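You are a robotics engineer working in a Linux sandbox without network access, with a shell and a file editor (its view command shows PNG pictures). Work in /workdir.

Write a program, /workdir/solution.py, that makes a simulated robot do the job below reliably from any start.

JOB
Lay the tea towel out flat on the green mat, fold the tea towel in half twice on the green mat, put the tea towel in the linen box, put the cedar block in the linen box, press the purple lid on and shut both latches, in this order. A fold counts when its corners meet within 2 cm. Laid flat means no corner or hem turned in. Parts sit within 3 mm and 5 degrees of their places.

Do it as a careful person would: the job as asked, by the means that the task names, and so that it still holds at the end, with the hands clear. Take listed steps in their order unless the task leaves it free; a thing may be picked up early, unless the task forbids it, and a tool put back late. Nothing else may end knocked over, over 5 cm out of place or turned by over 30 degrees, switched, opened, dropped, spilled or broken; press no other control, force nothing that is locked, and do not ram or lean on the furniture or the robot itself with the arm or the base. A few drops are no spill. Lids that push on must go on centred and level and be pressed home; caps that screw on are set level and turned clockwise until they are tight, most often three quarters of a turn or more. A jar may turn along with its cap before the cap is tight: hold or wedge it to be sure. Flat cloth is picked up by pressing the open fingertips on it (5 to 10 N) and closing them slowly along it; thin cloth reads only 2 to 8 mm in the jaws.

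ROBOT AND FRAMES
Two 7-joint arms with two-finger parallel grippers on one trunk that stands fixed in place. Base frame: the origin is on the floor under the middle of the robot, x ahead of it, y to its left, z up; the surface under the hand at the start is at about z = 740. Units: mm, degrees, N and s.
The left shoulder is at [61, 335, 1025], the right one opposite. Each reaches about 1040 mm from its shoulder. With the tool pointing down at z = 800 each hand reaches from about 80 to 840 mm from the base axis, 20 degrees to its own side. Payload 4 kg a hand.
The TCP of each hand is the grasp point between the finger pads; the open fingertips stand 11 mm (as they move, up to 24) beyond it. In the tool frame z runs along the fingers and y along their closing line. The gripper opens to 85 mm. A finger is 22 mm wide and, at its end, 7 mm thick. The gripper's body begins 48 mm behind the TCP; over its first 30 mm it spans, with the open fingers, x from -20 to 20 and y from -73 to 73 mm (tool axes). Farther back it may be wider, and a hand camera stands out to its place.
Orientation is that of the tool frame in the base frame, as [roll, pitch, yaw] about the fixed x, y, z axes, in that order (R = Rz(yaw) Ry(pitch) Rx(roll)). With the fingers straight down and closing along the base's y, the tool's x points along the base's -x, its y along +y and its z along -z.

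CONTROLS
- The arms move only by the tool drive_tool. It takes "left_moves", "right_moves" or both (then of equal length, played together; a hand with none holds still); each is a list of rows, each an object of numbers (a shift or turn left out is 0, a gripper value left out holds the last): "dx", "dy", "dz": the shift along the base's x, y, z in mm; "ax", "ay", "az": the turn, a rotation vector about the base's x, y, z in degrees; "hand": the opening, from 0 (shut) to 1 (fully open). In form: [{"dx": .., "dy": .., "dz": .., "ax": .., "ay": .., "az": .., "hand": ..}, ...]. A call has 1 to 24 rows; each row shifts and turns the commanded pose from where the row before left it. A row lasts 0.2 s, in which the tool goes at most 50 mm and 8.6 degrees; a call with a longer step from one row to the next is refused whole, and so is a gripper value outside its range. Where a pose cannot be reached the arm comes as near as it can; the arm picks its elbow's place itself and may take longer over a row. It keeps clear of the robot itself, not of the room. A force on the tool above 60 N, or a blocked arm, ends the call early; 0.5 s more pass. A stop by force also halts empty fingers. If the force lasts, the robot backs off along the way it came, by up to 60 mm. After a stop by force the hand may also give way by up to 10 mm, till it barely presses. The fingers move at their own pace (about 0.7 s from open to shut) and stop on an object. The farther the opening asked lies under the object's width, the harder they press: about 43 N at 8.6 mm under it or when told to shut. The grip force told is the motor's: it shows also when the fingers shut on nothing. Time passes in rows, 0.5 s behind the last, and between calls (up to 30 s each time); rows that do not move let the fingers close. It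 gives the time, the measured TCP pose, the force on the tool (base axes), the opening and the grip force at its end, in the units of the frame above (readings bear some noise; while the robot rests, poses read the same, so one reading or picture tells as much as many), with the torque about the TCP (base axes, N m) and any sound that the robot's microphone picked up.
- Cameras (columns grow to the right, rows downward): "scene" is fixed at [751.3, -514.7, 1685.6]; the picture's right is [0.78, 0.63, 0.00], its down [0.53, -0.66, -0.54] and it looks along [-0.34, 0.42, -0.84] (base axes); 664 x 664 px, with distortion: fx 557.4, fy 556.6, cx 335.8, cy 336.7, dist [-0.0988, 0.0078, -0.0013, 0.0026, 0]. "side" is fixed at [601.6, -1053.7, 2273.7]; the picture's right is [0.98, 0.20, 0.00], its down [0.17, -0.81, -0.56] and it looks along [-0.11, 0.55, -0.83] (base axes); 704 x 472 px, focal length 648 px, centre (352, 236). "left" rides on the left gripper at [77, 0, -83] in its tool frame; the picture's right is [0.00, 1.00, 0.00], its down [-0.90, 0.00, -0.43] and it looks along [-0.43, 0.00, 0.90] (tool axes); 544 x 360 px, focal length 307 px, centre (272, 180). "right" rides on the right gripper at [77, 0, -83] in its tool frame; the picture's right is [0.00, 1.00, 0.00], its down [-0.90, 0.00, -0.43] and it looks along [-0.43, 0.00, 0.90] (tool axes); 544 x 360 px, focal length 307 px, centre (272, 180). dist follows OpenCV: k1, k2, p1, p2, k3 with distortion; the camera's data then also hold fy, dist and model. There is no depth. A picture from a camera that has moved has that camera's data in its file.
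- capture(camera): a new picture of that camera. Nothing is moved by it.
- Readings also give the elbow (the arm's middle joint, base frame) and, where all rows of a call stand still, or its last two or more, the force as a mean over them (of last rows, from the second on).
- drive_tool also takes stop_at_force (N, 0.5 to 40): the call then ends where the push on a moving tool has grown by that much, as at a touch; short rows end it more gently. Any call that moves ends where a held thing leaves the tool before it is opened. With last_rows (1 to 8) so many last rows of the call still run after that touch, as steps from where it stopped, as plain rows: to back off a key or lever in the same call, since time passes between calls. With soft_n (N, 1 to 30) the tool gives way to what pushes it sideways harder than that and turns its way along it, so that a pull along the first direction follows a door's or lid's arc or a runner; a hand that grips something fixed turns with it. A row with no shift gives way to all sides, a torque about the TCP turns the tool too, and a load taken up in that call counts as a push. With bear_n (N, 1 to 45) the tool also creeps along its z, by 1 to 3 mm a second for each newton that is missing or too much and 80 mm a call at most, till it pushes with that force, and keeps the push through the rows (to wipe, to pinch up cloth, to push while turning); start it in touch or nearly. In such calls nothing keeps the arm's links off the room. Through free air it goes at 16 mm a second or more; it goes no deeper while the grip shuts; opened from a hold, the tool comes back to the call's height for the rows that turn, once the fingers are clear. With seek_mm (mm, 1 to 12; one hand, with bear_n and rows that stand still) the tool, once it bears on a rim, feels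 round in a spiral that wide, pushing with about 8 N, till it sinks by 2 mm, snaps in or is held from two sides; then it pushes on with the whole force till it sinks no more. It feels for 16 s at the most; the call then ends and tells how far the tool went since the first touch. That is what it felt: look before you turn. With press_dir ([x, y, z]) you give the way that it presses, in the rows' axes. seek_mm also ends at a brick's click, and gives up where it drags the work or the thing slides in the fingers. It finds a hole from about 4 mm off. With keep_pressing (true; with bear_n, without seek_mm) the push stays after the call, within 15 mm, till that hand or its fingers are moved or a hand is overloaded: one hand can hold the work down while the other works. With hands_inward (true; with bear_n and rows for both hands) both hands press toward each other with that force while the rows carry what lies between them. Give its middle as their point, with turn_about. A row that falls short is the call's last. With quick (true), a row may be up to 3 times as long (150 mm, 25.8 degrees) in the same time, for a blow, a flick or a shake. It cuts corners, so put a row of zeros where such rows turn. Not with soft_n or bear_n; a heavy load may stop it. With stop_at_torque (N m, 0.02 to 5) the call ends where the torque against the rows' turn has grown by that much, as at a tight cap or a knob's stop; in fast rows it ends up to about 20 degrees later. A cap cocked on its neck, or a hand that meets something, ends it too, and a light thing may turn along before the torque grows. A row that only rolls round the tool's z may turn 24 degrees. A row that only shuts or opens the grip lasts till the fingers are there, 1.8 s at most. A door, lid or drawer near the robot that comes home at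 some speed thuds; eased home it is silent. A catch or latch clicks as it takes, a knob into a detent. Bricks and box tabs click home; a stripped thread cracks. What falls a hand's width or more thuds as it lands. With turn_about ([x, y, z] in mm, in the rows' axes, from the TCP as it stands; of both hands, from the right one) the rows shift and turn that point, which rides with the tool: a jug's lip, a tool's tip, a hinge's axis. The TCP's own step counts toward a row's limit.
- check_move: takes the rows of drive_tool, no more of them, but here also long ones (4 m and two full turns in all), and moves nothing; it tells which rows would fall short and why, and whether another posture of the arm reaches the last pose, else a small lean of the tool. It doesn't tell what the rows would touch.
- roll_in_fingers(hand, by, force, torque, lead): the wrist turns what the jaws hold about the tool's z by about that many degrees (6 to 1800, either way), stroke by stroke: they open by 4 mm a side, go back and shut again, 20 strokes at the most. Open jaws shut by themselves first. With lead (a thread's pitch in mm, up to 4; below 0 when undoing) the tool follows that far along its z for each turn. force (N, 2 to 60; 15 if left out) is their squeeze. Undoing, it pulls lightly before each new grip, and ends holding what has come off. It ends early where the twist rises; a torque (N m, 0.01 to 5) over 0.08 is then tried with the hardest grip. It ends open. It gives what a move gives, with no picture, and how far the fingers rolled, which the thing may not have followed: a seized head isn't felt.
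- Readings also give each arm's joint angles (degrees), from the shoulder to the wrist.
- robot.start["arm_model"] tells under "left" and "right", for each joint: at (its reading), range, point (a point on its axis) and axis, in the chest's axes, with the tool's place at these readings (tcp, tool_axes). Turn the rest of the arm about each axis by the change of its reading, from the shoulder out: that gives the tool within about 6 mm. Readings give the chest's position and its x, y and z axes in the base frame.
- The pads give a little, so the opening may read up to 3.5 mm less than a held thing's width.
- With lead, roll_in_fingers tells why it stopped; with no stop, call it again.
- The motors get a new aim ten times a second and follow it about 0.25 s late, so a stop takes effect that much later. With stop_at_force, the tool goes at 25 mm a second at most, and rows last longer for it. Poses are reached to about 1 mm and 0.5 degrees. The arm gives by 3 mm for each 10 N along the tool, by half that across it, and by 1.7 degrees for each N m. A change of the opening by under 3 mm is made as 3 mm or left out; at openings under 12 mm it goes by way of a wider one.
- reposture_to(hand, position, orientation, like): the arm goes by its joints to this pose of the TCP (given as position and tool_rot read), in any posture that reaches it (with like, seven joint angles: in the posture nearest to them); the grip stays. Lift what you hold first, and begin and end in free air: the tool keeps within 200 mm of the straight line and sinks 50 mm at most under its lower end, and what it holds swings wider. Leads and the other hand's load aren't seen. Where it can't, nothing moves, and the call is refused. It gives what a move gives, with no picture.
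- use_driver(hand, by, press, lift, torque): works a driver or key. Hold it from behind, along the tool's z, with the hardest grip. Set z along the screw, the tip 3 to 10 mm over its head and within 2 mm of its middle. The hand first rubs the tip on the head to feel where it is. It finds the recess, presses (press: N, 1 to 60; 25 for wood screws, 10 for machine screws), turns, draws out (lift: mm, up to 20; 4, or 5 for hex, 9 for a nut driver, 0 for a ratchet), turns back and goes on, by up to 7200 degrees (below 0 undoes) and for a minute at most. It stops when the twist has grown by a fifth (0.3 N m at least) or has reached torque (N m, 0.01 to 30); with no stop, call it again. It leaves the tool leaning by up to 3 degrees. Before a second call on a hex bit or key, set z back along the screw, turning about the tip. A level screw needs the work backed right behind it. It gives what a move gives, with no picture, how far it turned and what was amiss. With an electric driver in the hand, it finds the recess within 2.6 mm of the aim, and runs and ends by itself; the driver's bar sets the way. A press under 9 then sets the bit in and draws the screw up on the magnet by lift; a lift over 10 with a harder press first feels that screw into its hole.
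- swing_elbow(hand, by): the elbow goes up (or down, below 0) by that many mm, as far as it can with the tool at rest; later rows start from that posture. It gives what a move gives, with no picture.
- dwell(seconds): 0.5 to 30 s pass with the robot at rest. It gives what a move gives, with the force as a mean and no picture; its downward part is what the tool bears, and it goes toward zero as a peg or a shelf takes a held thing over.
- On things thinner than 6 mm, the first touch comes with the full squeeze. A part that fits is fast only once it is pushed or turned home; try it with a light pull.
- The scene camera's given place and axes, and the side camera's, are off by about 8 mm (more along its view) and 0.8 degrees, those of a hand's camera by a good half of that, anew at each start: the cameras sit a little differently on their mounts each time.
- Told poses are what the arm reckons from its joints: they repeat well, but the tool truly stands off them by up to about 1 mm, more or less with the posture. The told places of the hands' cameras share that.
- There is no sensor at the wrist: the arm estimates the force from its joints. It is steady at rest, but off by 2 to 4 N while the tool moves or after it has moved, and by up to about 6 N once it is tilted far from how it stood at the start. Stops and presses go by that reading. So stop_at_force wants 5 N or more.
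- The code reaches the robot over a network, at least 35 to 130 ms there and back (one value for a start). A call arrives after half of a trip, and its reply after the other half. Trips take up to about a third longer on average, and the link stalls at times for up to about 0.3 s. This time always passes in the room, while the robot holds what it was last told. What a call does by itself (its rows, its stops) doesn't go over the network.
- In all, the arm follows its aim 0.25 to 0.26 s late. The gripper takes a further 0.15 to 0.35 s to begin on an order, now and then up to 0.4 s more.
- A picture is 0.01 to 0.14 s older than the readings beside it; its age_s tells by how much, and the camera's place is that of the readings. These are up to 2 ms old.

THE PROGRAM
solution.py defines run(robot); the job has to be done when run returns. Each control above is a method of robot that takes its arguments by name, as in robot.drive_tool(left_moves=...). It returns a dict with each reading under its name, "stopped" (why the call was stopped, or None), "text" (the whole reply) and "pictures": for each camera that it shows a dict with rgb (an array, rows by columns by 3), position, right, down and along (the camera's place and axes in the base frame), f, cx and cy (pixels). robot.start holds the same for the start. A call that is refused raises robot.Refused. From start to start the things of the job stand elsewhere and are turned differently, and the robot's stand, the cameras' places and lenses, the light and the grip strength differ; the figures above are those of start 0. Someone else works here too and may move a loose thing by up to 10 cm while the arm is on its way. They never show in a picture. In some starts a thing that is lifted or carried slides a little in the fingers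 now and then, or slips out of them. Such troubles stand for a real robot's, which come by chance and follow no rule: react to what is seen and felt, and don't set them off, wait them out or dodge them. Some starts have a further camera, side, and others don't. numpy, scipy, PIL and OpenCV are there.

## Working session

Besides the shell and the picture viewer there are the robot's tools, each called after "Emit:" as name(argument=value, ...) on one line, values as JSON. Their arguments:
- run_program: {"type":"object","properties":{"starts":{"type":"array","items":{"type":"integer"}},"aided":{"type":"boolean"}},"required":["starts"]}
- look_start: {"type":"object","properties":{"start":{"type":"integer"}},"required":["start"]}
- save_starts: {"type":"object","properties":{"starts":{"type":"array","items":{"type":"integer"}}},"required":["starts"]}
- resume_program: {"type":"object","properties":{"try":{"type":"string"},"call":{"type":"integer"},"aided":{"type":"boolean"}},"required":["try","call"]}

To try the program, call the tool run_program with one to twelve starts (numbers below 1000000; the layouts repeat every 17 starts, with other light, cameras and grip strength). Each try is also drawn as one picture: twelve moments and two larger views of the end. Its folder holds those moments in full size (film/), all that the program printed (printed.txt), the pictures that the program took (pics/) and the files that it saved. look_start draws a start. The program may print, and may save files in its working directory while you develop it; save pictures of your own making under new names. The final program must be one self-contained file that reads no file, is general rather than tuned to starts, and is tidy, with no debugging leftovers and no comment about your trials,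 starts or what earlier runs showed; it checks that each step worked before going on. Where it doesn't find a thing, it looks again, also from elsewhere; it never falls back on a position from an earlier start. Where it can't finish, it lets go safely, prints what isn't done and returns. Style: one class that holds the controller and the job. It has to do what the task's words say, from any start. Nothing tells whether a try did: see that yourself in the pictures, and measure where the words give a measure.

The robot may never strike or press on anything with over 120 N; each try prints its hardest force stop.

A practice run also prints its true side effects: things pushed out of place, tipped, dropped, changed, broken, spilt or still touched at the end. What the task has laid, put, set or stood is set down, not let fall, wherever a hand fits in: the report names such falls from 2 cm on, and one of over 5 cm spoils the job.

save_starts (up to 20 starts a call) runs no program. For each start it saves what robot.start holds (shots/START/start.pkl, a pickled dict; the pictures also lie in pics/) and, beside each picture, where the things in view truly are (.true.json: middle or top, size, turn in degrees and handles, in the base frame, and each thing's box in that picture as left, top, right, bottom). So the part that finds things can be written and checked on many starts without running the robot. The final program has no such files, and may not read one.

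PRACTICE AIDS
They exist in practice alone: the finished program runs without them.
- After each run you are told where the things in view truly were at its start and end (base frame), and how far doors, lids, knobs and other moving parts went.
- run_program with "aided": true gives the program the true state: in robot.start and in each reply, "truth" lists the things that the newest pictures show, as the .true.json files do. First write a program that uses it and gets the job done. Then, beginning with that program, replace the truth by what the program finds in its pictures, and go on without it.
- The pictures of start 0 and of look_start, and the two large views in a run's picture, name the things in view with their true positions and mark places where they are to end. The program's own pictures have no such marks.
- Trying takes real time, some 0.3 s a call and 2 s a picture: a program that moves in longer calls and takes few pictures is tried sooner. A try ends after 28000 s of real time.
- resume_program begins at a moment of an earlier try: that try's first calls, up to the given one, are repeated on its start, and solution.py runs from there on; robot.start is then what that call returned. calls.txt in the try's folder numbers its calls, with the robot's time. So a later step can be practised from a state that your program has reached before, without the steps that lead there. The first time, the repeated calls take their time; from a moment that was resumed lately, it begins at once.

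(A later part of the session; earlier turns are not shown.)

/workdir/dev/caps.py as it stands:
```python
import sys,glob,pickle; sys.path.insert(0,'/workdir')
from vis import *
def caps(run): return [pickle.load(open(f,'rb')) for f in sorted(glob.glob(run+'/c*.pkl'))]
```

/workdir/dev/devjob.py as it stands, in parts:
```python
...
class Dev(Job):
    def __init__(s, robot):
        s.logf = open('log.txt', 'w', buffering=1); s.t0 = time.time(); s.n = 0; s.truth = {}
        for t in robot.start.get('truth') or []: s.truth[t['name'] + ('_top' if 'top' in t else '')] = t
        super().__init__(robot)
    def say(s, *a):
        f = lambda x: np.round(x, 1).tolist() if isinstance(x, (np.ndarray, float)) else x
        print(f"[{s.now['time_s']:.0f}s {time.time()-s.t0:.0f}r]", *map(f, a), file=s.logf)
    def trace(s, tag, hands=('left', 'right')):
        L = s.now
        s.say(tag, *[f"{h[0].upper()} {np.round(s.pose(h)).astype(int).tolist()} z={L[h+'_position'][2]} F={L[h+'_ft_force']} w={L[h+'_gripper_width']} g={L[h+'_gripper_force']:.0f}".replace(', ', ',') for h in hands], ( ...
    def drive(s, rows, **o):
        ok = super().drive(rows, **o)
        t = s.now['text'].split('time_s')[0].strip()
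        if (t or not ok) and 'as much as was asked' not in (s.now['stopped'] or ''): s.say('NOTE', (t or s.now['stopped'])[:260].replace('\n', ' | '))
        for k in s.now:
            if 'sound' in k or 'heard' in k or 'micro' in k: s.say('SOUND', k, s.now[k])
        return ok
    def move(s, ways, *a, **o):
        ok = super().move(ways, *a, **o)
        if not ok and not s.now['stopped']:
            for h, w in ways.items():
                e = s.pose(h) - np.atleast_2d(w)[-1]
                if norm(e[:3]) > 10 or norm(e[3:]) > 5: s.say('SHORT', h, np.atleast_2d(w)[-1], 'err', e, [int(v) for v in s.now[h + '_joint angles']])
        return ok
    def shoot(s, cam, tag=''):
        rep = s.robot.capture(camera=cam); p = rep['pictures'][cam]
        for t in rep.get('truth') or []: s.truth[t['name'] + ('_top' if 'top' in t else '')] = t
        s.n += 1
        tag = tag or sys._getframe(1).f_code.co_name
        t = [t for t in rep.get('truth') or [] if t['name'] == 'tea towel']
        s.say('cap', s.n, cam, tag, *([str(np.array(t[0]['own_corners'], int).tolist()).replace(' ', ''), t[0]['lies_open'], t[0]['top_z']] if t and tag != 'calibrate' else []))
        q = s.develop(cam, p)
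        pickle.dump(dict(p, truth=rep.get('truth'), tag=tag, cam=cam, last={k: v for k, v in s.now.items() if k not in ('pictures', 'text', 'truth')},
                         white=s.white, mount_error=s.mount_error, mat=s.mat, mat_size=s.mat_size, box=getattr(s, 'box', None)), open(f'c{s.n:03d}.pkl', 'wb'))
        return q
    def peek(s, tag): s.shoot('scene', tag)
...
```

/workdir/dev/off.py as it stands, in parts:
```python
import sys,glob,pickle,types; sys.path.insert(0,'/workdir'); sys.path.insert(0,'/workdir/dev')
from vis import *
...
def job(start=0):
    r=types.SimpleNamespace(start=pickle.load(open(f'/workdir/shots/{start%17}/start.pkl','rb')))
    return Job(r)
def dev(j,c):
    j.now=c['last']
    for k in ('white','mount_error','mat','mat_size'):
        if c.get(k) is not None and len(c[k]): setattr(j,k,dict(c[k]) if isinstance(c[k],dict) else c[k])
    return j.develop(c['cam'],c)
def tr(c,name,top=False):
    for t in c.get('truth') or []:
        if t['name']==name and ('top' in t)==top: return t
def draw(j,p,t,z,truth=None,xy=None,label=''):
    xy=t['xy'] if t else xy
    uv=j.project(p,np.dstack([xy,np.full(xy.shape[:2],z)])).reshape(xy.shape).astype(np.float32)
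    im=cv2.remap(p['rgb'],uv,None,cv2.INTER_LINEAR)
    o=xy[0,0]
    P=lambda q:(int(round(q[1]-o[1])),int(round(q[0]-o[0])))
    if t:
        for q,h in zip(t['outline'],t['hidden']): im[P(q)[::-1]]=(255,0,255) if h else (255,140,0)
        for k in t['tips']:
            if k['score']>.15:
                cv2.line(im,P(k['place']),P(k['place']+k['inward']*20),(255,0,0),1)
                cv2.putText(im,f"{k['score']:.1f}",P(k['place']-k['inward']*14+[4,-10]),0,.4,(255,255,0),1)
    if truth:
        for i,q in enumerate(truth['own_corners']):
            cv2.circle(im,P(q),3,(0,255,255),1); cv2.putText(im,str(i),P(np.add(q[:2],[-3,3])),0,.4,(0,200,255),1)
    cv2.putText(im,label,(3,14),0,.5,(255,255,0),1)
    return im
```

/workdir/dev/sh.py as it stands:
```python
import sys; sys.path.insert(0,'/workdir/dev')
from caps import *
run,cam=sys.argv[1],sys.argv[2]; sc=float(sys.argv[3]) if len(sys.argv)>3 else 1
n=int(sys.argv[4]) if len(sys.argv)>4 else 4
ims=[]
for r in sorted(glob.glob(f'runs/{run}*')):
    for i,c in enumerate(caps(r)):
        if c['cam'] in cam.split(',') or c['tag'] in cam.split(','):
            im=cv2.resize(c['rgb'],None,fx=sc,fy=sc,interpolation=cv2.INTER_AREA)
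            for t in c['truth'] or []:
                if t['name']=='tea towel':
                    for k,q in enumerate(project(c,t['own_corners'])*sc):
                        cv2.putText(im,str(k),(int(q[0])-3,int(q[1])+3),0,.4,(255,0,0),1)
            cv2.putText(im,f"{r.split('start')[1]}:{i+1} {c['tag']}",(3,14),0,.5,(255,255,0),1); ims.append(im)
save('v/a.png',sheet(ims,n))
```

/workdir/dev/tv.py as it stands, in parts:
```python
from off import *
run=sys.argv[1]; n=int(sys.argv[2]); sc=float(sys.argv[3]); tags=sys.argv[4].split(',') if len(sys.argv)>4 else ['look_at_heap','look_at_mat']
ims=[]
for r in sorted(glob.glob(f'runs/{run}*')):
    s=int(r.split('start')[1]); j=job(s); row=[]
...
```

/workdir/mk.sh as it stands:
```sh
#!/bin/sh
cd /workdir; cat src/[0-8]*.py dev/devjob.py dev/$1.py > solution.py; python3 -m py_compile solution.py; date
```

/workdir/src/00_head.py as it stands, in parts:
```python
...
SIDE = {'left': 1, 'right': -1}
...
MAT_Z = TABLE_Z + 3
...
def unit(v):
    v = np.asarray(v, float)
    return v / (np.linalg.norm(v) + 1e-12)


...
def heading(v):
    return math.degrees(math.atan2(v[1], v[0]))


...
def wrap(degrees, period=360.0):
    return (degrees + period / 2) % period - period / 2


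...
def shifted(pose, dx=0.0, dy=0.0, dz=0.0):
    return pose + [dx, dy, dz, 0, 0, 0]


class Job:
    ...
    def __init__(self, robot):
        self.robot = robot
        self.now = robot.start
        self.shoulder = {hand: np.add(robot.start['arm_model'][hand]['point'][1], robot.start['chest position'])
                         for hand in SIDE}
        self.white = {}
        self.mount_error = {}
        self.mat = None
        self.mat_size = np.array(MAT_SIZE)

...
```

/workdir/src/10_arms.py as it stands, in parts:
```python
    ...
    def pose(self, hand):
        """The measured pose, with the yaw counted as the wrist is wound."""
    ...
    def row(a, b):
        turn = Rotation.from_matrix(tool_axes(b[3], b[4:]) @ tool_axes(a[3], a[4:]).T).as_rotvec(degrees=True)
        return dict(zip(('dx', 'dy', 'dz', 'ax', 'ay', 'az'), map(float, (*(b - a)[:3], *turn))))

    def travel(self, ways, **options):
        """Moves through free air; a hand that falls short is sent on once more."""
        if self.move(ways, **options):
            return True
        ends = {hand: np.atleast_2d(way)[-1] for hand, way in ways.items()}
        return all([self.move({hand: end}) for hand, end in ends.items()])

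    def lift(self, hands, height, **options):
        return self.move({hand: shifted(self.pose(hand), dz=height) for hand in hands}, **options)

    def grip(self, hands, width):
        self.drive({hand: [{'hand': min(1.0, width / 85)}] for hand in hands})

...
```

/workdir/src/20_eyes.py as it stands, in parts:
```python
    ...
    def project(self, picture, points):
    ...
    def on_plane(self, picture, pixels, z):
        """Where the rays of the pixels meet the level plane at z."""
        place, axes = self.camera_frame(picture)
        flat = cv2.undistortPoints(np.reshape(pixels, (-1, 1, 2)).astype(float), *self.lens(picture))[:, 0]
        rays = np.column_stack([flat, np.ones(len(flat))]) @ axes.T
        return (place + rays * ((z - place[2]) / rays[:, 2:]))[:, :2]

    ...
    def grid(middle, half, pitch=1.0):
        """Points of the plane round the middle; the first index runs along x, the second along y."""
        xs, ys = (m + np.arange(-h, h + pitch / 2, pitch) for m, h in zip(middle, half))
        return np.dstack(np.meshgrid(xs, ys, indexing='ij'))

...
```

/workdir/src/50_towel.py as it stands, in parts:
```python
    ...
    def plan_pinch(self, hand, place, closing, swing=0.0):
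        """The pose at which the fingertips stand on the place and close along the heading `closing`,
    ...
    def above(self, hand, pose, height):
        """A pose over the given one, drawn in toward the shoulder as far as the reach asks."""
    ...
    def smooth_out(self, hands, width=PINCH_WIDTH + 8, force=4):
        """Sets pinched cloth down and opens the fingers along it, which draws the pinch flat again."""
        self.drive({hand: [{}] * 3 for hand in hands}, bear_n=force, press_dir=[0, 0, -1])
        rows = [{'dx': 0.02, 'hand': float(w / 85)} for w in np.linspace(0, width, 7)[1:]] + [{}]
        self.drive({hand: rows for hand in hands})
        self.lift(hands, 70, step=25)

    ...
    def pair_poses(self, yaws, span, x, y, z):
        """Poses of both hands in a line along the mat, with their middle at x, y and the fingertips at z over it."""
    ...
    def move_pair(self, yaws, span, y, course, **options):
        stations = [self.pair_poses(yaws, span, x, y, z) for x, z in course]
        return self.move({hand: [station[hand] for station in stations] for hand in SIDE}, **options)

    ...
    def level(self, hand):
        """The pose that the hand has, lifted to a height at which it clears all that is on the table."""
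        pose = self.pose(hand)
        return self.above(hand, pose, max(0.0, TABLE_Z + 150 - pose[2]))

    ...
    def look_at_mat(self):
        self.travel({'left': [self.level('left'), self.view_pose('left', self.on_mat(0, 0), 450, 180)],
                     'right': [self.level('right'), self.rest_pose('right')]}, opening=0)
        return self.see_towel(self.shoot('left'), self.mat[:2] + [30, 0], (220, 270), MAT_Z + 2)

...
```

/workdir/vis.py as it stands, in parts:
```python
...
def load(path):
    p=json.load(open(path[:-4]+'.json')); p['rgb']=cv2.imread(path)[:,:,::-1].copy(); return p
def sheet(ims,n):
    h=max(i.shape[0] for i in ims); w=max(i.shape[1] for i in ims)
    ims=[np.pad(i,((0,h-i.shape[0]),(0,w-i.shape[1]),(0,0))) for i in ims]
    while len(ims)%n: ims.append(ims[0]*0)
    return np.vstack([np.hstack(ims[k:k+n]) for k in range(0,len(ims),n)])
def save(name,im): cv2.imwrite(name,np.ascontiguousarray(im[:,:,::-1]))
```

View /workdir/v/a.png

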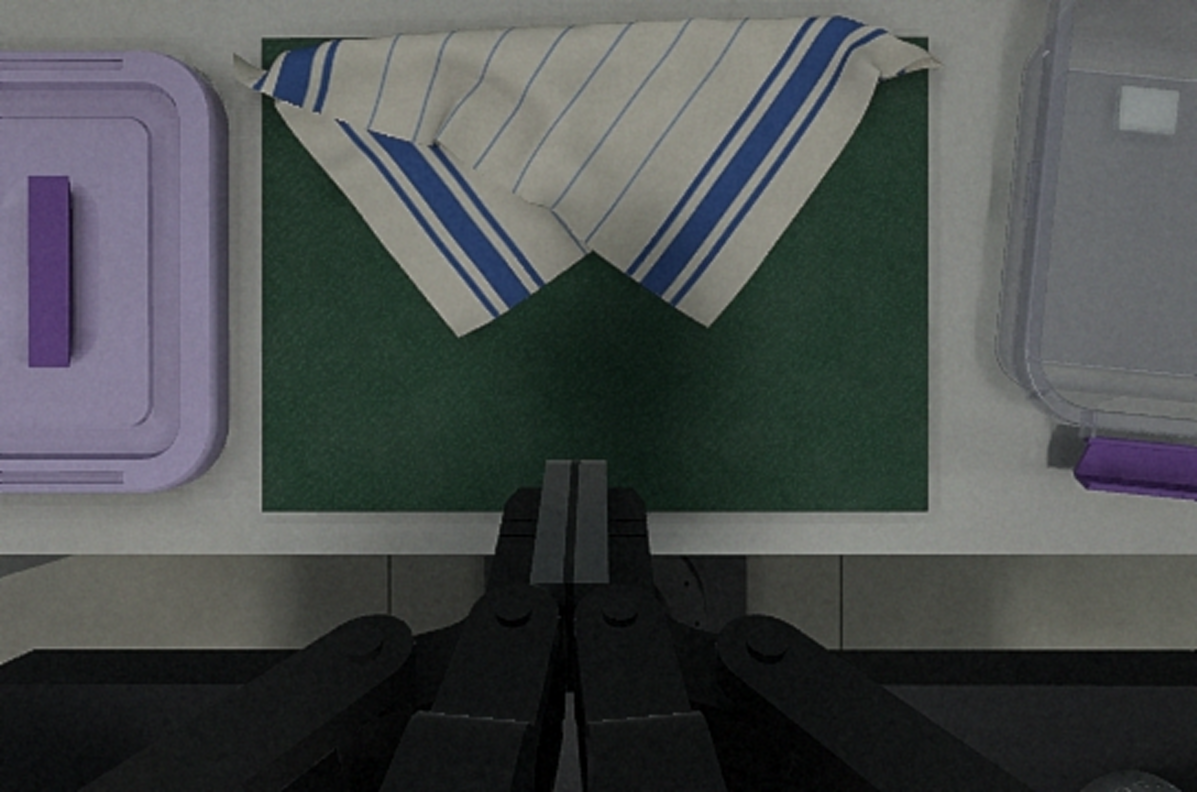

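```bash
cd /workdir && tail -12 runs/005_start2/calls.txt | cut -c1-200; ls runs/005_start2 | head -40; for s in 7 9 12; do echo "== $s"; grep -E "pinched|lifted|taut|NOTE|SHORT" runs/005_start$s/log.txt | sed -E 's/z=[0-9.]+ //g' | cut -c1-200; done
```

```text
53 125.8 s drive_tool
54 127.2 s drive_tool
55 130.4 s drive_tool
56 134.8 s drive_tool
57 138.4 s drive_tool
58 138.5 s capture
59 144.3 s drive_tool
60 145.5 s drive_tool
61 149.6 s drive_tool
62 150.8 s drive_tool
63 154.0 s drive_tool
64 154.1 s capture
c001.pkl
c002.pkl
c003.pkl
c004.pkl
c005.pkl
c006.pkl
c007.pkl
c008.pkl
c009.pkl
c010.pkl
c011.pkl
c012.pkl
c013.pkl
c014.pkl
c015.pkl
c016.pkl
c017.pkl
calls.txt
film
film.png
log.txt
pics
printed.txt
solution.py
== 7
[28s 43r] pinched L [399,431,1009,180,10,0] F=[0.2,-2.2,-0.5] w=36.1 g=0 R [714,-150,765,-162,1,0] F=[0.7,-0.5,7.3] w=1.1 g=32 
[29s 48r] lifted L [400,431,1009,180,10,0] F=[0.2,-2.2,-0.5] w=36.1 g=0 R [712,-151,870,-162,0,0] F=[-0.3,-0.5,-1.6] w=1.1 g=32 
[33s 66r] NOTE stopped in row 20 (right hand): the held thing left the tool; the commanded pose is now the measured one
[55s 102r] pinched L [367,38,769,84,1,0] F=[1.3,-1.4,6.7] w=1.5 g=32 R [400,-431,1010,-180,10,0] F=[0.7,0.0,1.9] w=36.1 g=0 
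[56s 107r] lifted L [365,40,876,84,0,0] F=[0.5,-1.1,-0.1] w=1.5 g=31 R [400,-431,1010,-180,10,0] F=[0.8,-0.4,-0.2] w=36.1 g=0 
[91s 209r] pinched L [308,163,768,195,1,0] F=[3.4,-2.8,7.5] w=1.9 g=32 R [476,-142,769,-206,0,0] F=[-2.0,-0.9,6.8] w=5.7 g=4 
[93s 215r] lifted L [308,164,816,195,0,0] F=[-1.1,-0.9,-1.4] w=1.9 g=32 R [475,-142,816,-206,0,0] F=[-0.5,0.5,-0.4] w=2.3 g=32 
[97s 232r] taut L [418,176,1094,170,0,0] F=[0.3,-4.6,-0.2] w=1.5 g=32 R [420,-194,1094,-230,0,1] F=[0.1,3.5,-0.2] w=2.3 g=32 in row 6 (right hand): the force
[99s 237r] taut L [418,180,1094,170,0,0] F=[1.5,-6.5,-0.6] w=1.5 g=32 R [420,-198,1094,-230,0,1] F=[0.6,4.2,0.0] w=2.3 g=32 in row 4 (right hand): the force
[99s 239r] cap 12 scene taut [[485,-239,987],[406,81,857],[437,177,1101],[381,-119,972]] 0.2 1101.0
[126s 322r] pinched L [347,100,768,63,0,0] F=[0.6,-0.3,6.7] w=2.3 g=32 R [475,-222,769,-201,0,0] F=[0.8,0.8,6.4] w=0.0 g=26 
[128s 327r] lifted L [346,100,815,63,0,0] F=[0.6,-2.1,-0.3] w=2.3 g=32 R [474,-222,815,-201,0,0] F=[1.9,0.1,0.6] w=0.0 g=26 
== 9
[35s 70r] pinched L [400,430,1009,180,10,0] F=[0.8,1.1,1.8] w=36.0 g=0 R [624,-76,769,-93,1,0] F=[2.2,1.3,7.0] w=5.9 g=9 
[37s 79r] lifted L [400,430,1009,180,10,0] F=[0.6,-0.3,1.2] w=36.0 g=0 R [622,-77,873,-93,0,0] F=[0.3,3.1,-4.4] w=3.2 g=43 
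[73s 180r] pinched L [522,33,768,111,0,0] F=[-1.7,-0.9,7.1] w=0.0 g=35 R [291,-203,770,-197,0,1] F=[-0.2,7.4,6.8] w=5.9 g=7 
[74s 187r] lifted L [522,34,816,111,0,0] F=[0.5,-1.5,1.6] w=0.0 g=35 R [290,-205,817,-197,0,0] F=[-1.7,3.5,-0.9] w=2.3 g=43 
[92s 227r] pinched L [519,33,768,114,0,0] F=[0.3,0.3,7.1] w=1.3 g=42 R [351,-216,768,-164,0,0] F=[-1.3,4.6,6.1] w=2.9 g=43 
[94s 236r] lifted L [519,34,814,114,0,0] F=[0.1,-0.7,-0.3] w=0.7 g=42 R [351,-218,815,-164,0,0] F=[1.1,3.5,-3.5] w=2.9 g=43 
[111s 288r] pinched L [465,61,770,182,0,0] F=[-1.4,-0.7,7.6] w=2.3 g=42 R [306,-145,771,-122,0,0] F=[-0.1,1.7,7.7] w=2.9 g=43 
[113s 297r] lifted L [466,62,817,182,0,0] F=[1.7,-1.6,2.0] w=2.3 g=43 R [306,-146,818,-122,0,0] F=[0.2,1.1,-1.4] w=2.9 g=43 
[118s 328r] taut L [421,131,1095,221,0,0] F=[0.2,-3.0,2.3] w=2.3 g=43 R [421,-151,1095,-50,0,0] F=[0.6,5.9,-1.9] w=2.3 g=44 in row 5 (left hand): the force 
[120s 333r] taut L [421,133,1094,221,0,0] F=[0.7,-5.7,2.1] w=2.3 g=43 R [421,-154,1096,-50,0,0] F=[1.1,5.6,-2.1] w=2.3 g=43 in row 3 (left hand): the force 
[120s 335r] cap 13 scene taut [[491,147,1042],[415,-185,1020],[458,-178,983],[377,93,1017]] 0.2 1101.0
== 12
[31s 61r] pinched L [630,56,770,232,1,0] F=[0.5,0.9,7.2] w=3.7 g=3 R [401,-430,1009,-180,10,0] F=[0.3,1.0,0.5] w=36.1 g=0 
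[32s 68r] lifted L [628,58,876,231,0,0] F=[-1.3,2.2,0.6] w=2.1 g=32 R [401,-430,1009,-180,10,0] F=[0.0,1.0,0.3] w=36.1 g=0 
[61s 152r] pinched L [400,430,1010,180,10,0] F=[-1.4,1.2,0.5] w=36.1 g=0 R [494,-5,769,-105,0,0] F=[-1.5,-0.1,7.0] w=2.3 g=31 
[62s 157r] lifted L [400,430,1010,180,10,0] F=[-1.7,1.0,0.7] w=36.1 g=0 R [494,-5,876,-105,0,0] F=[-1.1,0.7,-1.1] w=2.3 g=31 
[93s 242r] pinched L [398,429,1010,180,10,0] F=[-1.3,2.7,-0.5] w=36.1 g=0 R [569,5,768,-177,0,0] F=[1.9,1.4,5.5] w=4.4 g=32 
[95s 253r] lifted L [399,429,1010,180,10,0] F=[-1.2,2.7,-0.5] w=36.1 g=0 R [568,4,874,-177,0,0] F=[-1.2,1.9,-1.4] w=4.4 g=32 
[129s 392r] pinched L [439,83,769,175,0,0] F=[-0.4,-1.1,6.9] w=6.0 g=12 R [290,-151,770,-172,0,0] F=[0.4,2.8,6.5] w=6.4 g=6 
[131s 399r] lifted L [438,85,815,175,0,0] F=[-0.1,1.8,1.0] w=3.7 g=32 R [290,-153,817,-172,0,0] F=[-0.5,0.1,-1.0] w=3.2 g=32 
[136s 421r] taut L [420,205,1095,201,0,0] F=[-0.2,-0.3,0.8] w=3.7 g=32 R [421,-125,1096,-146,0,0] F=[-0.8,3.7,0.4] w=3.2 g=32 in row 9 (left hand): the force 
[138s 427r] taut L [420,206,1096,201,0,-1] F=[-0.9,-2.9,0.6] w=3.7 g=32 R [420,-126,1096,-146,0,0] F=[0.5,6.0,-0.7] w=3.2 g=32 in row 3 (right hand): the force
[138s 428r] cap 13 scene taut [[504,-91,1024],[395,174,1013],[466,213,956],[461,-150,1002]] 0.2 1101.0
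```

```bash
cd /workdir && cat vis.py | head -60; python3 - <<'E'
import sys; sys.path.insert(0,'dev')
from off import *
ims=[]
for s in (0,2,5,7,9,12):
    c=pickle.load(open(f'runs/005_start{s}/c009.pkl','rb'))
    j=job(s); p=dev(j,c)
    t=p['tone']-j.white[c['cam']]
    w=np.clip((t[...,0]+.1)/.3*255,0,255).astype(np.uint8)
    ims+= [np.hstack([c['rgb'][:300,100:450], np.dstack([w]*3)[:300,100:450]])]
save('v/a.png',sheet(ims,2))
E
```

```text
import numpy as np, cv2, json, pickle
def project(p, P):
    P=np.atleast_2d(np.asarray(P,float))-np.asarray(p['position'])
    z=P@np.asarray(p['along']); x=P@np.asarray(p['right'])/z; y=P@np.asarray(p['down'])/z
    if p.get('dist') is not None:
        k1,k2,p1,p2,k3=p['dist']; r2=x*x+y*y; f=1+k1*r2+k2*r2*r2+k3*r2**3
        x,y=x*f+2*p1*x*y+p2*(r2+2*x*x), y*f+p1*(r2+2*y*y)+2*p2*x*y
    return np.stack([p['cx']+p['f']*x, p['cy']+p.get('fy',p['f'])*y],1)
def ortho(p, x0,x1,y0,y1,z,s=1.0):
    # rows: x decreasing downward (robot at bottom), cols: y decreasing rightward
    xs=np.arange(x1,x0,-1/s); ys=np.arange(y1,y0,-1/s)
    X,Y=np.meshgrid(xs,ys,indexing='ij')
    uv=project(p,np.stack([X.ravel(),Y.ravel(),np.full(X.size,z)],1)).astype(np.float32)-0.5
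    return cv2.remap(p['rgb'],uv[:,0].reshape(X.shape),uv[:,1].reshape(X.shape),cv2.INTER_CUBIC)
def load(path):
    p=json.load(open(path[:-4]+'.json')); p['rgb']=cv2.imread(path)[:,:,::-1].copy(); return p
def sheet(ims,n):
    h=max(i.shape[0] for i in ims); w=max(i.shape[1] for i in ims)
    ims=[np.pad(i,((0,h-i.shape[0]),(0,w-i.shape[1]),(0,0))) for i in ims]
    while len(ims)%n: ims.append(ims[0]*0)
    return np.vstack([np.hstack(ims[k:k+n]) for k in range(0,len(ims),n)])
def save(name,im): cv2.imwrite(name,np.ascontiguousarray(im[:,:,::-1]))
```

View /workdir/v/a.png

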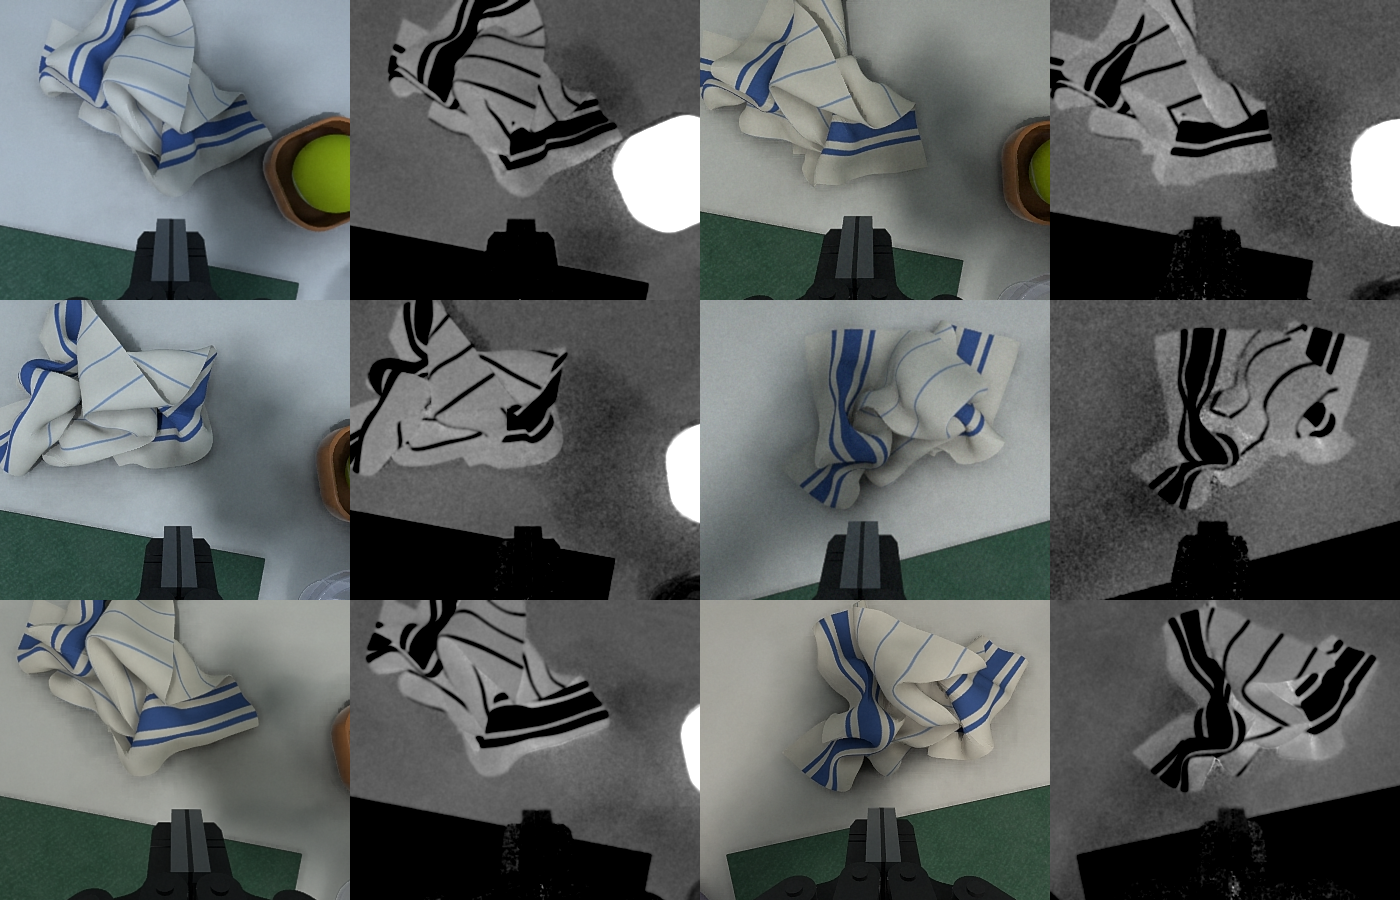

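```bash
cd /workdir && python3 - <<'E'
s=open('dev/devjob.py').read()
s=s.replace("""        super().__init__(robot)
""","""        if 'arm_model' not in robot.start:
            robot.start['arm_model'] = {h: {'point': [0, [61, 335 * k, 0]]} for h, k in SIDE.items()}
        super().__init__(robot)
    def restore(s, st):
        s.white = {k: np.array(v) for k, v in st['white'].items()}; s.mount_error = {k: np.array(v) for k, v in st['mount_error'].items()}
        s.mat = np.array(st['mat']); s.mat_size = np.array(st['mat_size'])
""")
open('dev/devjob.py','w').write(s)
import pickle,numpy as np
c=pickle.load(open('runs/005_start2/c017.pkl','rb'))
st={k:({a:np.round(b,3).tolist() for a,b in c[k].items()} if isinstance(c[k],dict) else np.round(c[k],2).tolist()) for k in ('white','mount_error','mat','mat_size')}
open('dev/st2.txt','w').write('ST='+repr(st)+'\n')
print(st)
r=pickle.load(open('shots/2/start.pkl','rb')); print(r['arm_model']['left']['point'][1], r['chest position'])
E
cat dev/st2.txt > dev/e5.py; cat >> dev/e5.py <<'E'
def pinch(s, poses, width, force=7, pace=5):
    s.move({hand: shifted(pose, dz=8) for hand, pose in poses.items()}, opening=width, step=25)
    rows = [{}] * 5 + [{'dx': 0.02, 'hand': float(w / 85)} for w in np.arange(width - pace, 12, -pace)] + [{'hand': 0}, {}, {}]
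    s.drive({hand: rows for hand in poses}, bear_n=force, press_dir=[0, 0, -1])
    s.trace('pinched')
def run(robot):
    s = Dev(robot); s.restore(ST)
    try:
        e1, e2 = unit([.53, .85]), unit([.82, -.57])
        pr = np.r_[np.array([404, -46]) + e1 * 34 + e2 * 14, 745]
        pl = np.array([562, 226, 747.])
        poses = {'right': s.plan_pinch('right', pr, heading(e1), 30), 'left': s.plan_pinch('left', pl, 0, 30)}
        s.say(poses['left'], poses['right'])
        s.travel({h: [s.level(h), s.above(h, p, 130)] for h, p in poses.items()}, opening=46)
        pinch(s, poses, 46)
        s.shoot('right'); s.shoot('left')
        s.lift(SIDE, 50); s.trace('lifted')
        s.shoot('right'); s.shoot('left')
        yaws = {h: poses[h][3] + 30 for h in SIDE}
        s.move({hand: [s.above(hand, s.pose(hand), 100), pose] for hand, pose in s.pair_poses(yaws, 270, 30, 0, 330).items()})
        s.peek('up')
        for k in range(3):
            way = unit(s.pose('left')[:2] - s.pose('right')[:2]) * 40
            s.move({hand: shifted(s.pose(hand), *(side * way)) for hand, side in SIDE.items()}, step=4, stop_at_force=4)
            s.trace('taut')
            if s.now['stopped']: break
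        s.peek('taut')
        span = s.span() - 8
        s.move_pair(yaws, span, 0, [(200, 300), (200, 260), (90, 170), (-40, 60), (-105, 20), (-110, 4)], step=35)
        s.peek('laid')
        s.smooth_out(SIDE)
        s.look_at_mat()
    except Exception:
        import traceback; s.say(traceback.format_exc())
E
./mk.sh e5
```

```text
{'white': {'scene': [0.035999998450279236, 0.03500000014901161, 4.626999855041504], 'right': [0.004999999888241291, 0.02800000086426735, 5.103000164031982], 'left': [0.020999999716877937, 0.023000000044703484, 4.918000221252441], 'side': [-0.0860000029206276, 0.03799999877810478, 4.585000038146973]}, 'mount_error': {'left': [4.967, 3.402, -4.354, 0.185, -0.129, -0.054], 'right': [3.332, -0.45, 2.471, -0.346, 0.607, 0.267]}, 'mat': [440.76, 30.33, -0.13], 'mat_size': [317.4, 449.46]}
[59.1, 335.3, 0.0] [0.1, -0.1, 1024.6]
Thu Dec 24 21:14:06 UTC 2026
```

Emit:
resume_program(try="005_start2", call=64, aided=true)

```text
start 2: the program ran to its end; ended at 192 s after 19 calls; force stops 0; side effects: none; picture: runs/006_start2/film.png
truly, at the start (base frame, mm): tea towel middle [727.0, -22.0, 760.0], its own corners [[772.0, 93.0, 742.0], [671.0, -14.0, 742.0], [683.0, -144.0, 741.0], [844.0, 28.0, 741.0]], 24% lying open; green mat top [440.0, 30.0, 743.0], turned -90.0 degrees; linen box top [475.0, -318.0, 744.0], turned -180.0 degrees; cedar block middle [697.0, 237.0, 749.0], turned -26.0 degrees; linen box lid middle [440.0, 388.0, 749.0], turned -180.0 degrees; linen box middle [475.0, -318.0, 775.0], turned -180.0 degrees; linen box right latch middle [312.0, -318.0, 784.0], turned to 118.0 degrees (shut 0.0, open 120.0); linen box left latch middle [639.0, -318.0, 784.0], turned to 118.0 degrees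 (shut 0.0, open 120.0); tennis ball middle [699.0, -259.0, 778.0], turned 104.0 degrees
truly, at the end (base frame, mm): tea towel middle [435.0, 28.0, 747.0], its own corners [[317.0, 216.0, 765.0], [315.0, -148.0, 745.0], [591.0, -158.0, 744.0], [503.0, 220.0, 744.0]], 79% lying open; green mat top [440.0, 30.0, 743.0], turned -90.0 degrees; linen box top [474.0, -332.0, 744.0], turned 174.0 degrees; cedar block middle [697.0, 237.0, 749.0], turned -26.0 degrees; linen box lid middle [440.0, 388.0, 749.0], turned -180.0 degrees; linen box middle [474.0, -332.0, 775.0], turned 174.0 degrees; linen box right latch middle [312.0, -316.0, 784.0], turned to 118.2 degrees (shut 0.0, open 120.0); linen box left latch middle [637.0, -348.0, 784.0], turned to 118.3 degrees (shut 0.0, open 120.0); tennis ball middle [699.0, -259.0, 778.0], turned 104.0 degrees; ball dish middle [699.0, -259.0, 755.0], turned -76.0 degrees
truly, parts that move: linen box right latch turns from 0 (shut) to 120 (open) degrees: 118 at the start, 118 to 118.2 on the way, 118.2 at the end; linen box left latch turns from 0 (shut) to 120 (open) degrees: 118 at the start, 118 to 118.3 on the way, 118.3 at the end
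```

```bash
cd /workdir; cut -c1-230 runs/006_start2/log.txt; python3 dev/sh.py 006 left,right,scene 0.75 4
```

```text
[154s 0r] [562.0, 226.0, 769.0, 90.0, 0.0, 0.0] [433.5, -25.1, 767.0, -211.9, -0.0, 0.0]
[171s 39r] pinched L [562,226,769,90,0,0] z=769.3 F=[-2.9,1.7,6.8] w=6.4 g=4 R [434,-26,769,-212,0,0] z=769.2 F=[-1.4,-2.2,6.9] w=2.4 g=34 
[171s 41r] cap 1 right run [[582,254,777],[413,-32,744],[578,-201,751],[401,127,752]] 0.5 777.0
[171s 43r] cap 2 left run [[582,254,777],[413,-32,744],[578,-201,751],[401,127,752]] 0.5 777.0
[173s 48r] lifted L [562,227,816,90,0,0] z=815.9 F=[-0.8,0.5,0.1] w=3.6 g=34 R [434,-25,816,-212,0,0] z=816.0 F=[0.8,-0.6,-1.3] w=2.4 g=34 
[173s 50r] cap 3 right run [[580,256,821],[417,-24,775],[586,-200,750],[409,140,752]] 0.5 822.0
[173s 51r] cap 4 left run [[580,256,821],[417,-24,775],[586,-200,750],[409,140,752]] 0.5 822.0
[176s 61r] cap 5 scene up [[471,201,1101],[456,-111,1055],[465,-166,861],[531,179,906]] 0.2 1102.0
[178s 66r] taut L [471,178,1095,120,0,0] z=1095.4 F=[-1.3,-1.6,0.2] w=3.6 g=34 R [471,-118,1096,-182,0,0] z=1095.5 F=[0.4,2.2,-0.3] w=2.4 g=34 in row 6 (right hand): the force
[178s 68r] cap 6 scene taut [[471,214,1101],[456,-123,1054],[486,-171,856],[513,184,896]] 0.2 1102.0
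[182s 89r] cap 7 scene laid [[331,211,776],[316,-131,744],[591,-158,745],[503,219,744]] 0.8 777.0
[191s 106r] cap 8 left look_at_mat [[317,216,765],[315,-148,745],[591,-158,744],[503,220,744]] 0.8 773.0
```

View /workdir/v/a.png

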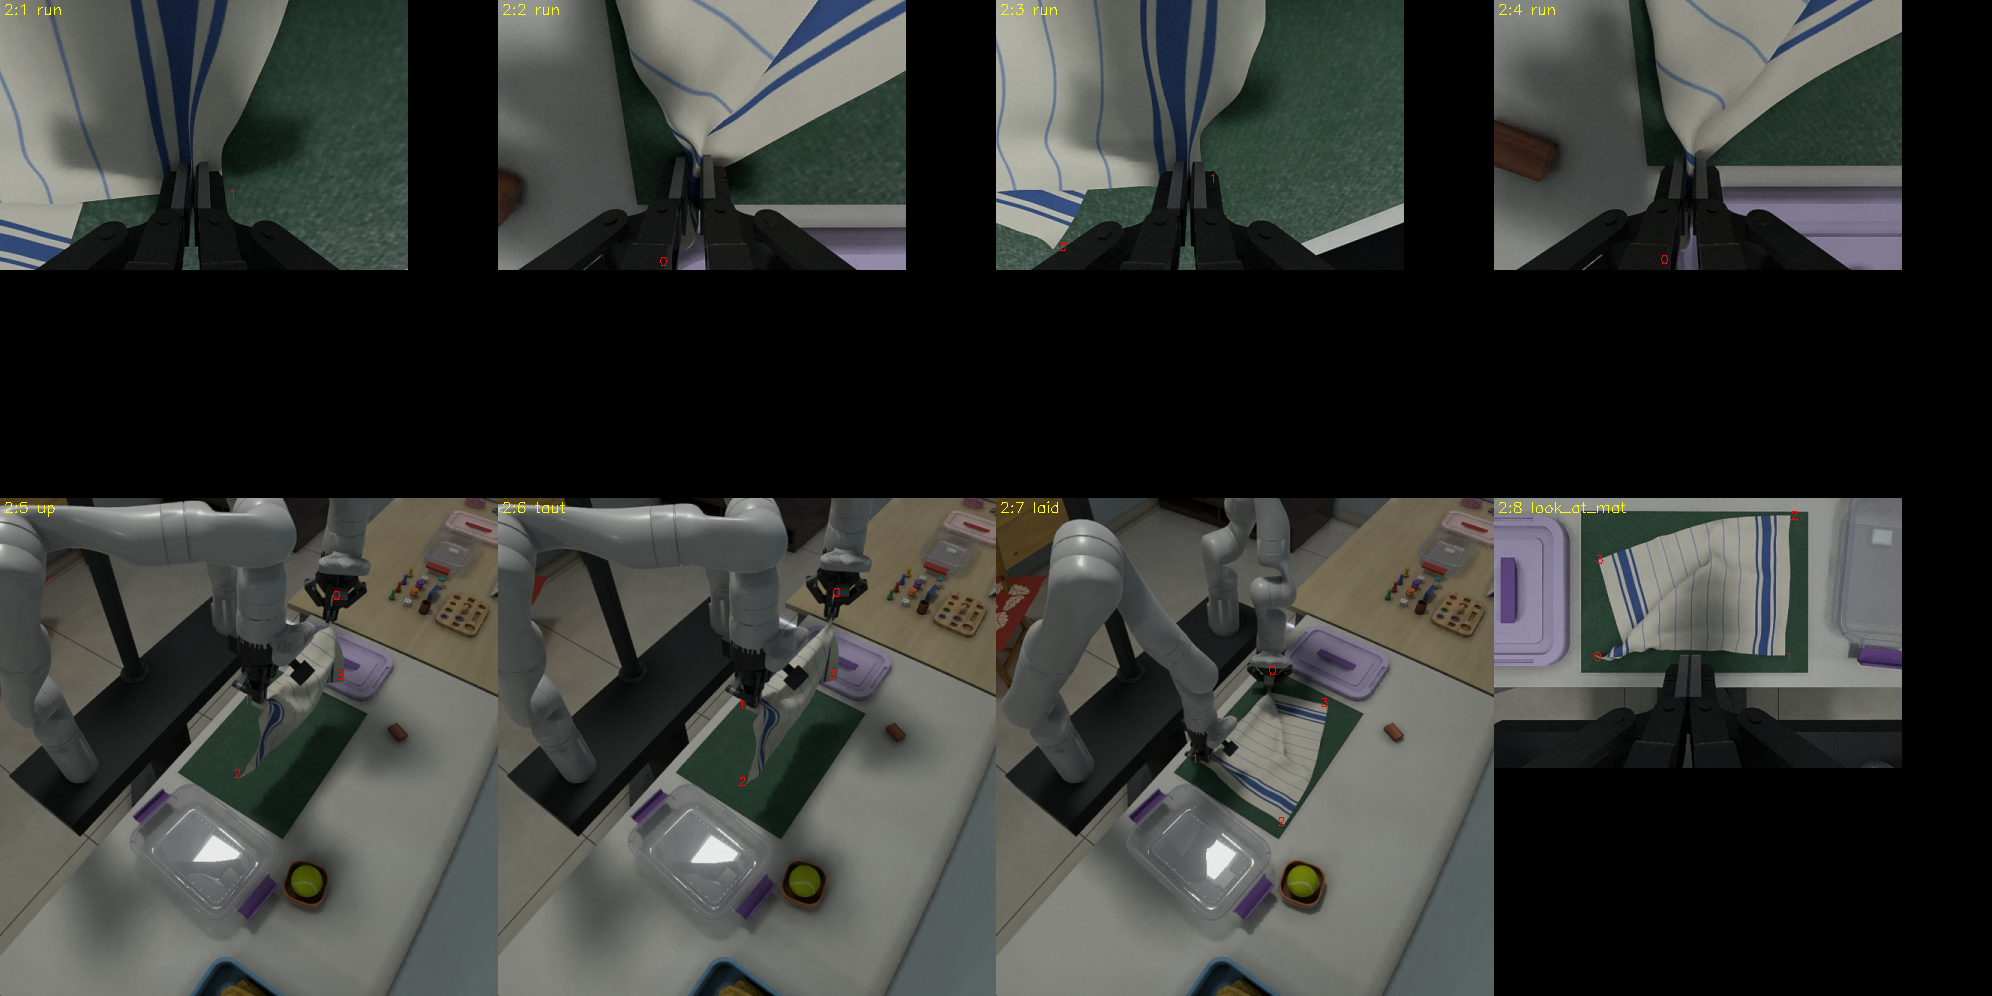

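```bash
cd /workdir && tail -2 runs/006_start2/calls.txt; cat > dev/sh.py <<'E'
import sys; sys.path.insert(0,'/workdir/dev')
from off import *
# usage: sh.py RUN tags|cams|all size ncols [numbers]   (square crops round the mat; look_at_* shown from above)
run,cam=sys.argv[1],sys.argv[2].split(','); size=int(sys.argv[3]); n=int(sys.argv[4]); only=[int(v) for v in sys.argv[5].split(',')] if len(sys.argv)>5 else None
ims=[]
for r in sorted(glob.glob(f'runs/{run}*'),key=lambda r:int(r.split('start')[1])):
    s=int(r.split('start')[1]); j=job(s); row=[]
    for i,c in enumerate(caps(r)):
        if only and i+1 not in only: continue
        if c['tag']!='calibrate' and (c['cam'] in cam or c['tag'] in cam or 'all' in cam):
            p=dev(j,c); H=size*3//4
            if c['tag'].startswith('look_at') and j.mat is not None:
                mid=j.mat[:2]+[15,0] if c['tag']!='look_at_heap' else j.on_plane(p,[[272,140]],740)[0]
                xy=j.grid(mid,(195,260)); im=draw(j,p,None,745,tr(c,'tea towel'),xy) if 0 else None
                uv=j.project(p,np.dstack([xy,np.full(xy.shape[:2],745)])).reshape(xy.shape).astype(np.float32)
                im=cv2.remap(p['rgb'],uv,None,cv2.INTER_LINEAR)[::-1,::-1]
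            elif c['cam'] in ('scene','side'):
                u,v=project(c,[[j.mat[0],j.mat[1],830]])[0].astype(int); a=np.pad(c['rgb'],((200,200),(200,200),(0,0)))
                im=a[v+200-120:v+200+120,u+200-160:u+200+160]
            else: im=c['rgb'][:,32:512]
            im=cv2.resize(im,(size,H),interpolation=cv2.INTER_AREA if im.shape[1]>size else cv2.INTER_CUBIC)
            im=np.clip(im*(170/np.percentile(im,90)),0,255).astype(np.uint8)
            cv2.putText(im,f"{s}:{i+1} {c['tag']}",(3,14),0,.45,(255,255,0),1); row.append(im)
    if row: ims+=row+([row[0]*0]*(-len(row)%n) if len(row)>1 else [])
save('v/a.png',sheet(ims,n))
E
cat dev/st2.txt > dev/e7.py; cat >> dev/e7.py <<'E'
def pinch(s, poses, width, force=7, pace=5):
    s.move({hand: shifted(pose, dz=8) for hand, pose in poses.items()}, opening=width, step=25)
    rows = [{}] * 5 + [{'dx': 0.02, 'hand': float(w / 85)} for w in np.arange(width - pace, 12, -pace)] + [{'hand': 0}, {}, {}]
    s.drive({hand: rows for hand in poses}, bear_n=force, press_dir=[0, 0, -1])
    s.trace('pinched')
def C(s): return np.array(s.truth['tea towel']['own_corners'])[:, :2]
def run(robot):
    s = Dev(robot); s.restore(ST)
    try:
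        c = C(s); poses = {}; yaws = {}
        for h, a, b, o in (('left', 3, 2, 0), ('right', 2, 3, 1)):
            e1 = unit(c[b] - c[a]); e2 = np.array([e1[1], -e1[0]]); e2 *= np.sign(e2 @ (c[o] - c[a]))
            swing = wrap(90 - heading(e1), 180)
            poses[h] = s.plan_pinch(h, np.r_[c[a] + e1 * 34 + e2 * 14, 745], heading(e1), swing); yaws[h] = poses[h][3] + swing
        s.travel({h: [s.level(h), s.above(h, p, 130)] for h, p in poses.items()}, opening=46)
        pinch(s, poses, 46)
        s.move({hand: [s.above(hand, s.pose(hand), 60), pose] for hand, pose in s.pair_poses(yaws, s.span() - 10, -30, 0, 320).items()})
        way = unit(s.pose('left')[:2] - s.pose('right')[:2]) * 40
        s.move({hand: shifted(s.pose(hand), *(side * way)) for hand, side in SIDE.items()}, step=4, stop_at_force=4)
        s.trace('taut')
        span = s.span() - 8
        s.move_pair(yaws, span, 0, [(-170, 310), (-165, 270), (-60, 180), (70, 65), (122, 20), (126, 4)], step=35)
        s.peek('laid')
        s.smooth_out(SIDE, 50)
        s.look_at_mat()
        c = C(s); poses = {}
        for h, a, b, o in (('left', 0, 3, 1), ('right', 1, 2, 0)):
            e1 = unit(c[b] - c[a]); e2 = np.array([e1[1], -e1[0]]); e2 *= np.sign(e2 @ (c[o] - c[a]))
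            poses[h] = s.plan_pinch(h, np.r_[(c[a] + c[b]) / 2 + e2 * 16, 745], heading(e1)); yaws[h] = poses[h][3]
        s.travel({h: [s.level(h), s.above(h, p, 130)] for h, p in poses.items()}, opening=46)
        pinch(s, poses, 46)
        span = s.span()
        s.move_pair(yaws, span, 0, [(0, 165), (-60, 165)], step=30, settle=2); s.trace('up'); s.peek('drape')
        s.move_pair(yaws, span, 0, [(-50, 135), (0, 80), (50, 30), (70, 8)], step=25); s.peek('laid')
        s.grip(SIDE, 20)
        s.move({h: [shifted(s.pose(h), 6, 0, 10), shifted(s.pose(h), 15, 0, 60)] for h in SIDE}, step=15)
        s.look_at_mat()
        c = C(s)
        mid = np.array(s.truth['tea towel']['centre'])[:2]
        pose = s.plan_pinch('left', np.r_[mid, 747], 90)
        s.travel({'left': s.above('left', pose, 100)}, opening=56)
        pinch(s, {'left': pose}, 56, 9); s.shoot('left')
        p = s.pose('left'); p[2] = MAT_Z + 24
        s.move({'left': [shifted(p, 0, 0, 215), shifted(p, 0, -70, 215)]}, step=30, settle=2); s.trace('up'); s.peek('drape')
        s.move({'left': [shifted(p, 0, -60, 180), shifted(p, 0, 10, 110), shifted(p, 0, 80, 40), shifted(p, 0, 100, 12)]}, step=25); s.peek('laid')
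        s.grip(['left'], 24)
        s.move({'left': [shifted(s.pose('left'), 0, 6, 10), shifted(s.pose('left'), 0, 15, 60)]}, step=15)
        s.look_at_mat()
    except Exception:
        import traceback; s.say(traceback.format_exc())
E
./mk.sh e7
```

```text
82 191.4 s drive_tool
83 191.5 s capture
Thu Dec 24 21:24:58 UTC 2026
```

Emit:
resume_program(try="006_start2", call=83, aided=true)

```text
start 2: the program ran to its end; ended at 280 s after 35 calls; force stops 0; side effects: none; picture: runs/007_start2/film.png
truly, at the start (base frame, mm): tea towel middle [727.0, -22.0, 760.0], its own corners [[772.0, 93.0, 742.0], [671.0, -14.0, 742.0], [683.0, -144.0, 741.0], [844.0, 28.0, 741.0]], 24% lying open; green mat top [440.0, 30.0, 743.0], turned -90.0 degrees; linen box top [475.0, -318.0, 744.0], turned -180.0 degrees; cedar block middle [697.0, 237.0, 749.0], turned -26.0 degrees; linen box lid middle [440.0, 388.0, 749.0], turned -180.0 degrees; linen box middle [475.0, -318.0, 775.0], turned -180.0 degrees; linen box right latch middle [312.0, -318.0, 784.0], turned to 118.0 degrees (shut 0.0, open 120.0); linen box left latch middle [639.0, -318.0, 784.0], turned to 118.0 degrees (shut 0.0, open 120.0); tennis ball middle [699.0, -259.0, 778.0], turned 104.0 degrees
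truly, at the end (base frame, mm): tea towel middle [475.0, 38.0, 757.0], its own corners [[385.0, -25.0, 744.0], [425.0, -44.0, 748.0], [488.0, -5.0, 749.0], [459.0, 31.0, 746.0]], 24% lying open; green mat top [440.0, 30.0, 743.0], turned -90.0 degrees; linen box top [474.0, -332.0, 744.0], turned 174.0 degrees; cedar block middle [697.0, 237.0, 749.0], turned -26.0 degrees; linen box lid middle [440.0, 388.0, 749.0], turned -180.0 degrees; linen box right latch middle [312.0, -316.0, 784.0], turned to 118.2 degrees (shut 0.0, open 120.0); linen box middle [474.0, -332.0, 775.0], turned 174.0 degrees; linen box left latch middle [637.0, -348.0, 784.0], turned to 118.3 degrees (shut 0.0, open 120.0); tennis ball middle [699.0, -259.0, 778.0], turned 104.0 degrees; ball dish middle [699.0, -259.0, 755.0], turned -76.0 degrees
truly, parts that move: linen box right latch turns from 0 (shut) to 120 (open) degrees: 118 at the start, 118 to 118.2 on the way, 118.2 at the end; linen box left latch turns from 0 (shut) to 120 (open) degrees: 118 at the start, 118 to 118.3 on the way, 118.3 at the end
```

```bash
cd /workdir; cut -c1-200 runs/007_start2/log.txt; python3 dev/sh.py 007 all 400 3
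```

```text
[209s 55r] pinched L [499,181,769,193,0,0] z=769.1 F=[2.0,-4.0,6.8] w=6.0 g=6 R [570,-120,769,-167,1,0] z=769.3 F=[-2.5,6.7,7.2] w=2.4 g=33 
[213s 70r] taut L [409,180,1080,180,-1,0] z=1080.4 F=[-0.4,-3.1,0.3] w=2.4 g=34 R [410,-124,1081,-180,0,0] z=1080.9 F=[-1.3,3.2,0.2] w=2.4 g=34 in row 3 (right hand): the force
[217s 86r] cap 1 scene laid [[313,226,745],[320,-166,746],[579,-137,744],[570,182,743]] 0.9 760.0
[228s 104r] cap 2 left look_at_mat [[313,226,745],[320,-165,746],[584,-150,745],[569,190,744]] 1.0 762.0
[245s 140r] pinched L [440,192,769,82,0,0] z=768.6 F=[-1.3,-0.2,7.1] w=4.3 g=3 R [452,-141,769,-87,0,0] z=769.2 F=[0.2,0.8,7.5] w=4.3 g=4 
[248s 150r] up L [380,198,927,82,0,0] z=927.4 F=[0.4,-1.4,1.4] w=2.0 g=33 R [378,-137,927,-87,0,0] z=926.8 F=[0.6,-0.2,-0.7] w=2.4 g=34 
[248s 153r] cap 3 scene drape [[385,235,797],[359,-155,783],[390,-163,787],[381,210,771]] 0.2 918.0
[250s 165r] cap 4 scene laid [[419,236,746],[392,-156,746],[415,-163,744],[413,222,744]] 0.4 778.0
[258s 185r] cap 5 left look_at_mat [[417,236,748],[391,-156,745],[414,-163,744],[412,222,745]] 0.4 778.0
[268s 217r] pinched L [458,29,770,180,0,0] z=769.8 F=[-0.7,-2.5,9.9] w=2.8 g=8 R [399,-430,1010,-180,10,0] z=1009.5 F=[-0.4,0.0,-0.1] w=0.0 g=28 
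[268s 218r] cap 6 left run [[417,211,754],[394,-135,747],[418,-163,744],[415,210,753]] 0.4 774.0
[271s 229r] up L [457,-38,977,180,0,0] z=977.0 F=[-0.5,0.4,0.5] w=2.8 g=7 R [399,-430,1010,-180,10,0] z=1009.5 F=[0.0,0.1,-0.5] w=0.0 g=28 
[271s 231r] cap 7 scene drape [[378,-42,784],[420,-70,783],[484,-12,744],[461,30,751]] 0.1 968.0
[274s 246r] cap 8 scene laid [[385,-25,744],[425,-44,750],[488,-5,748],[459,32,745]] 0.2 787.0
[280s 257r] cap 9 left look_at_mat [[385,-25,744],[425,-44,748],[488,-5,749],[459,31,746]] 0.2 785.0
```

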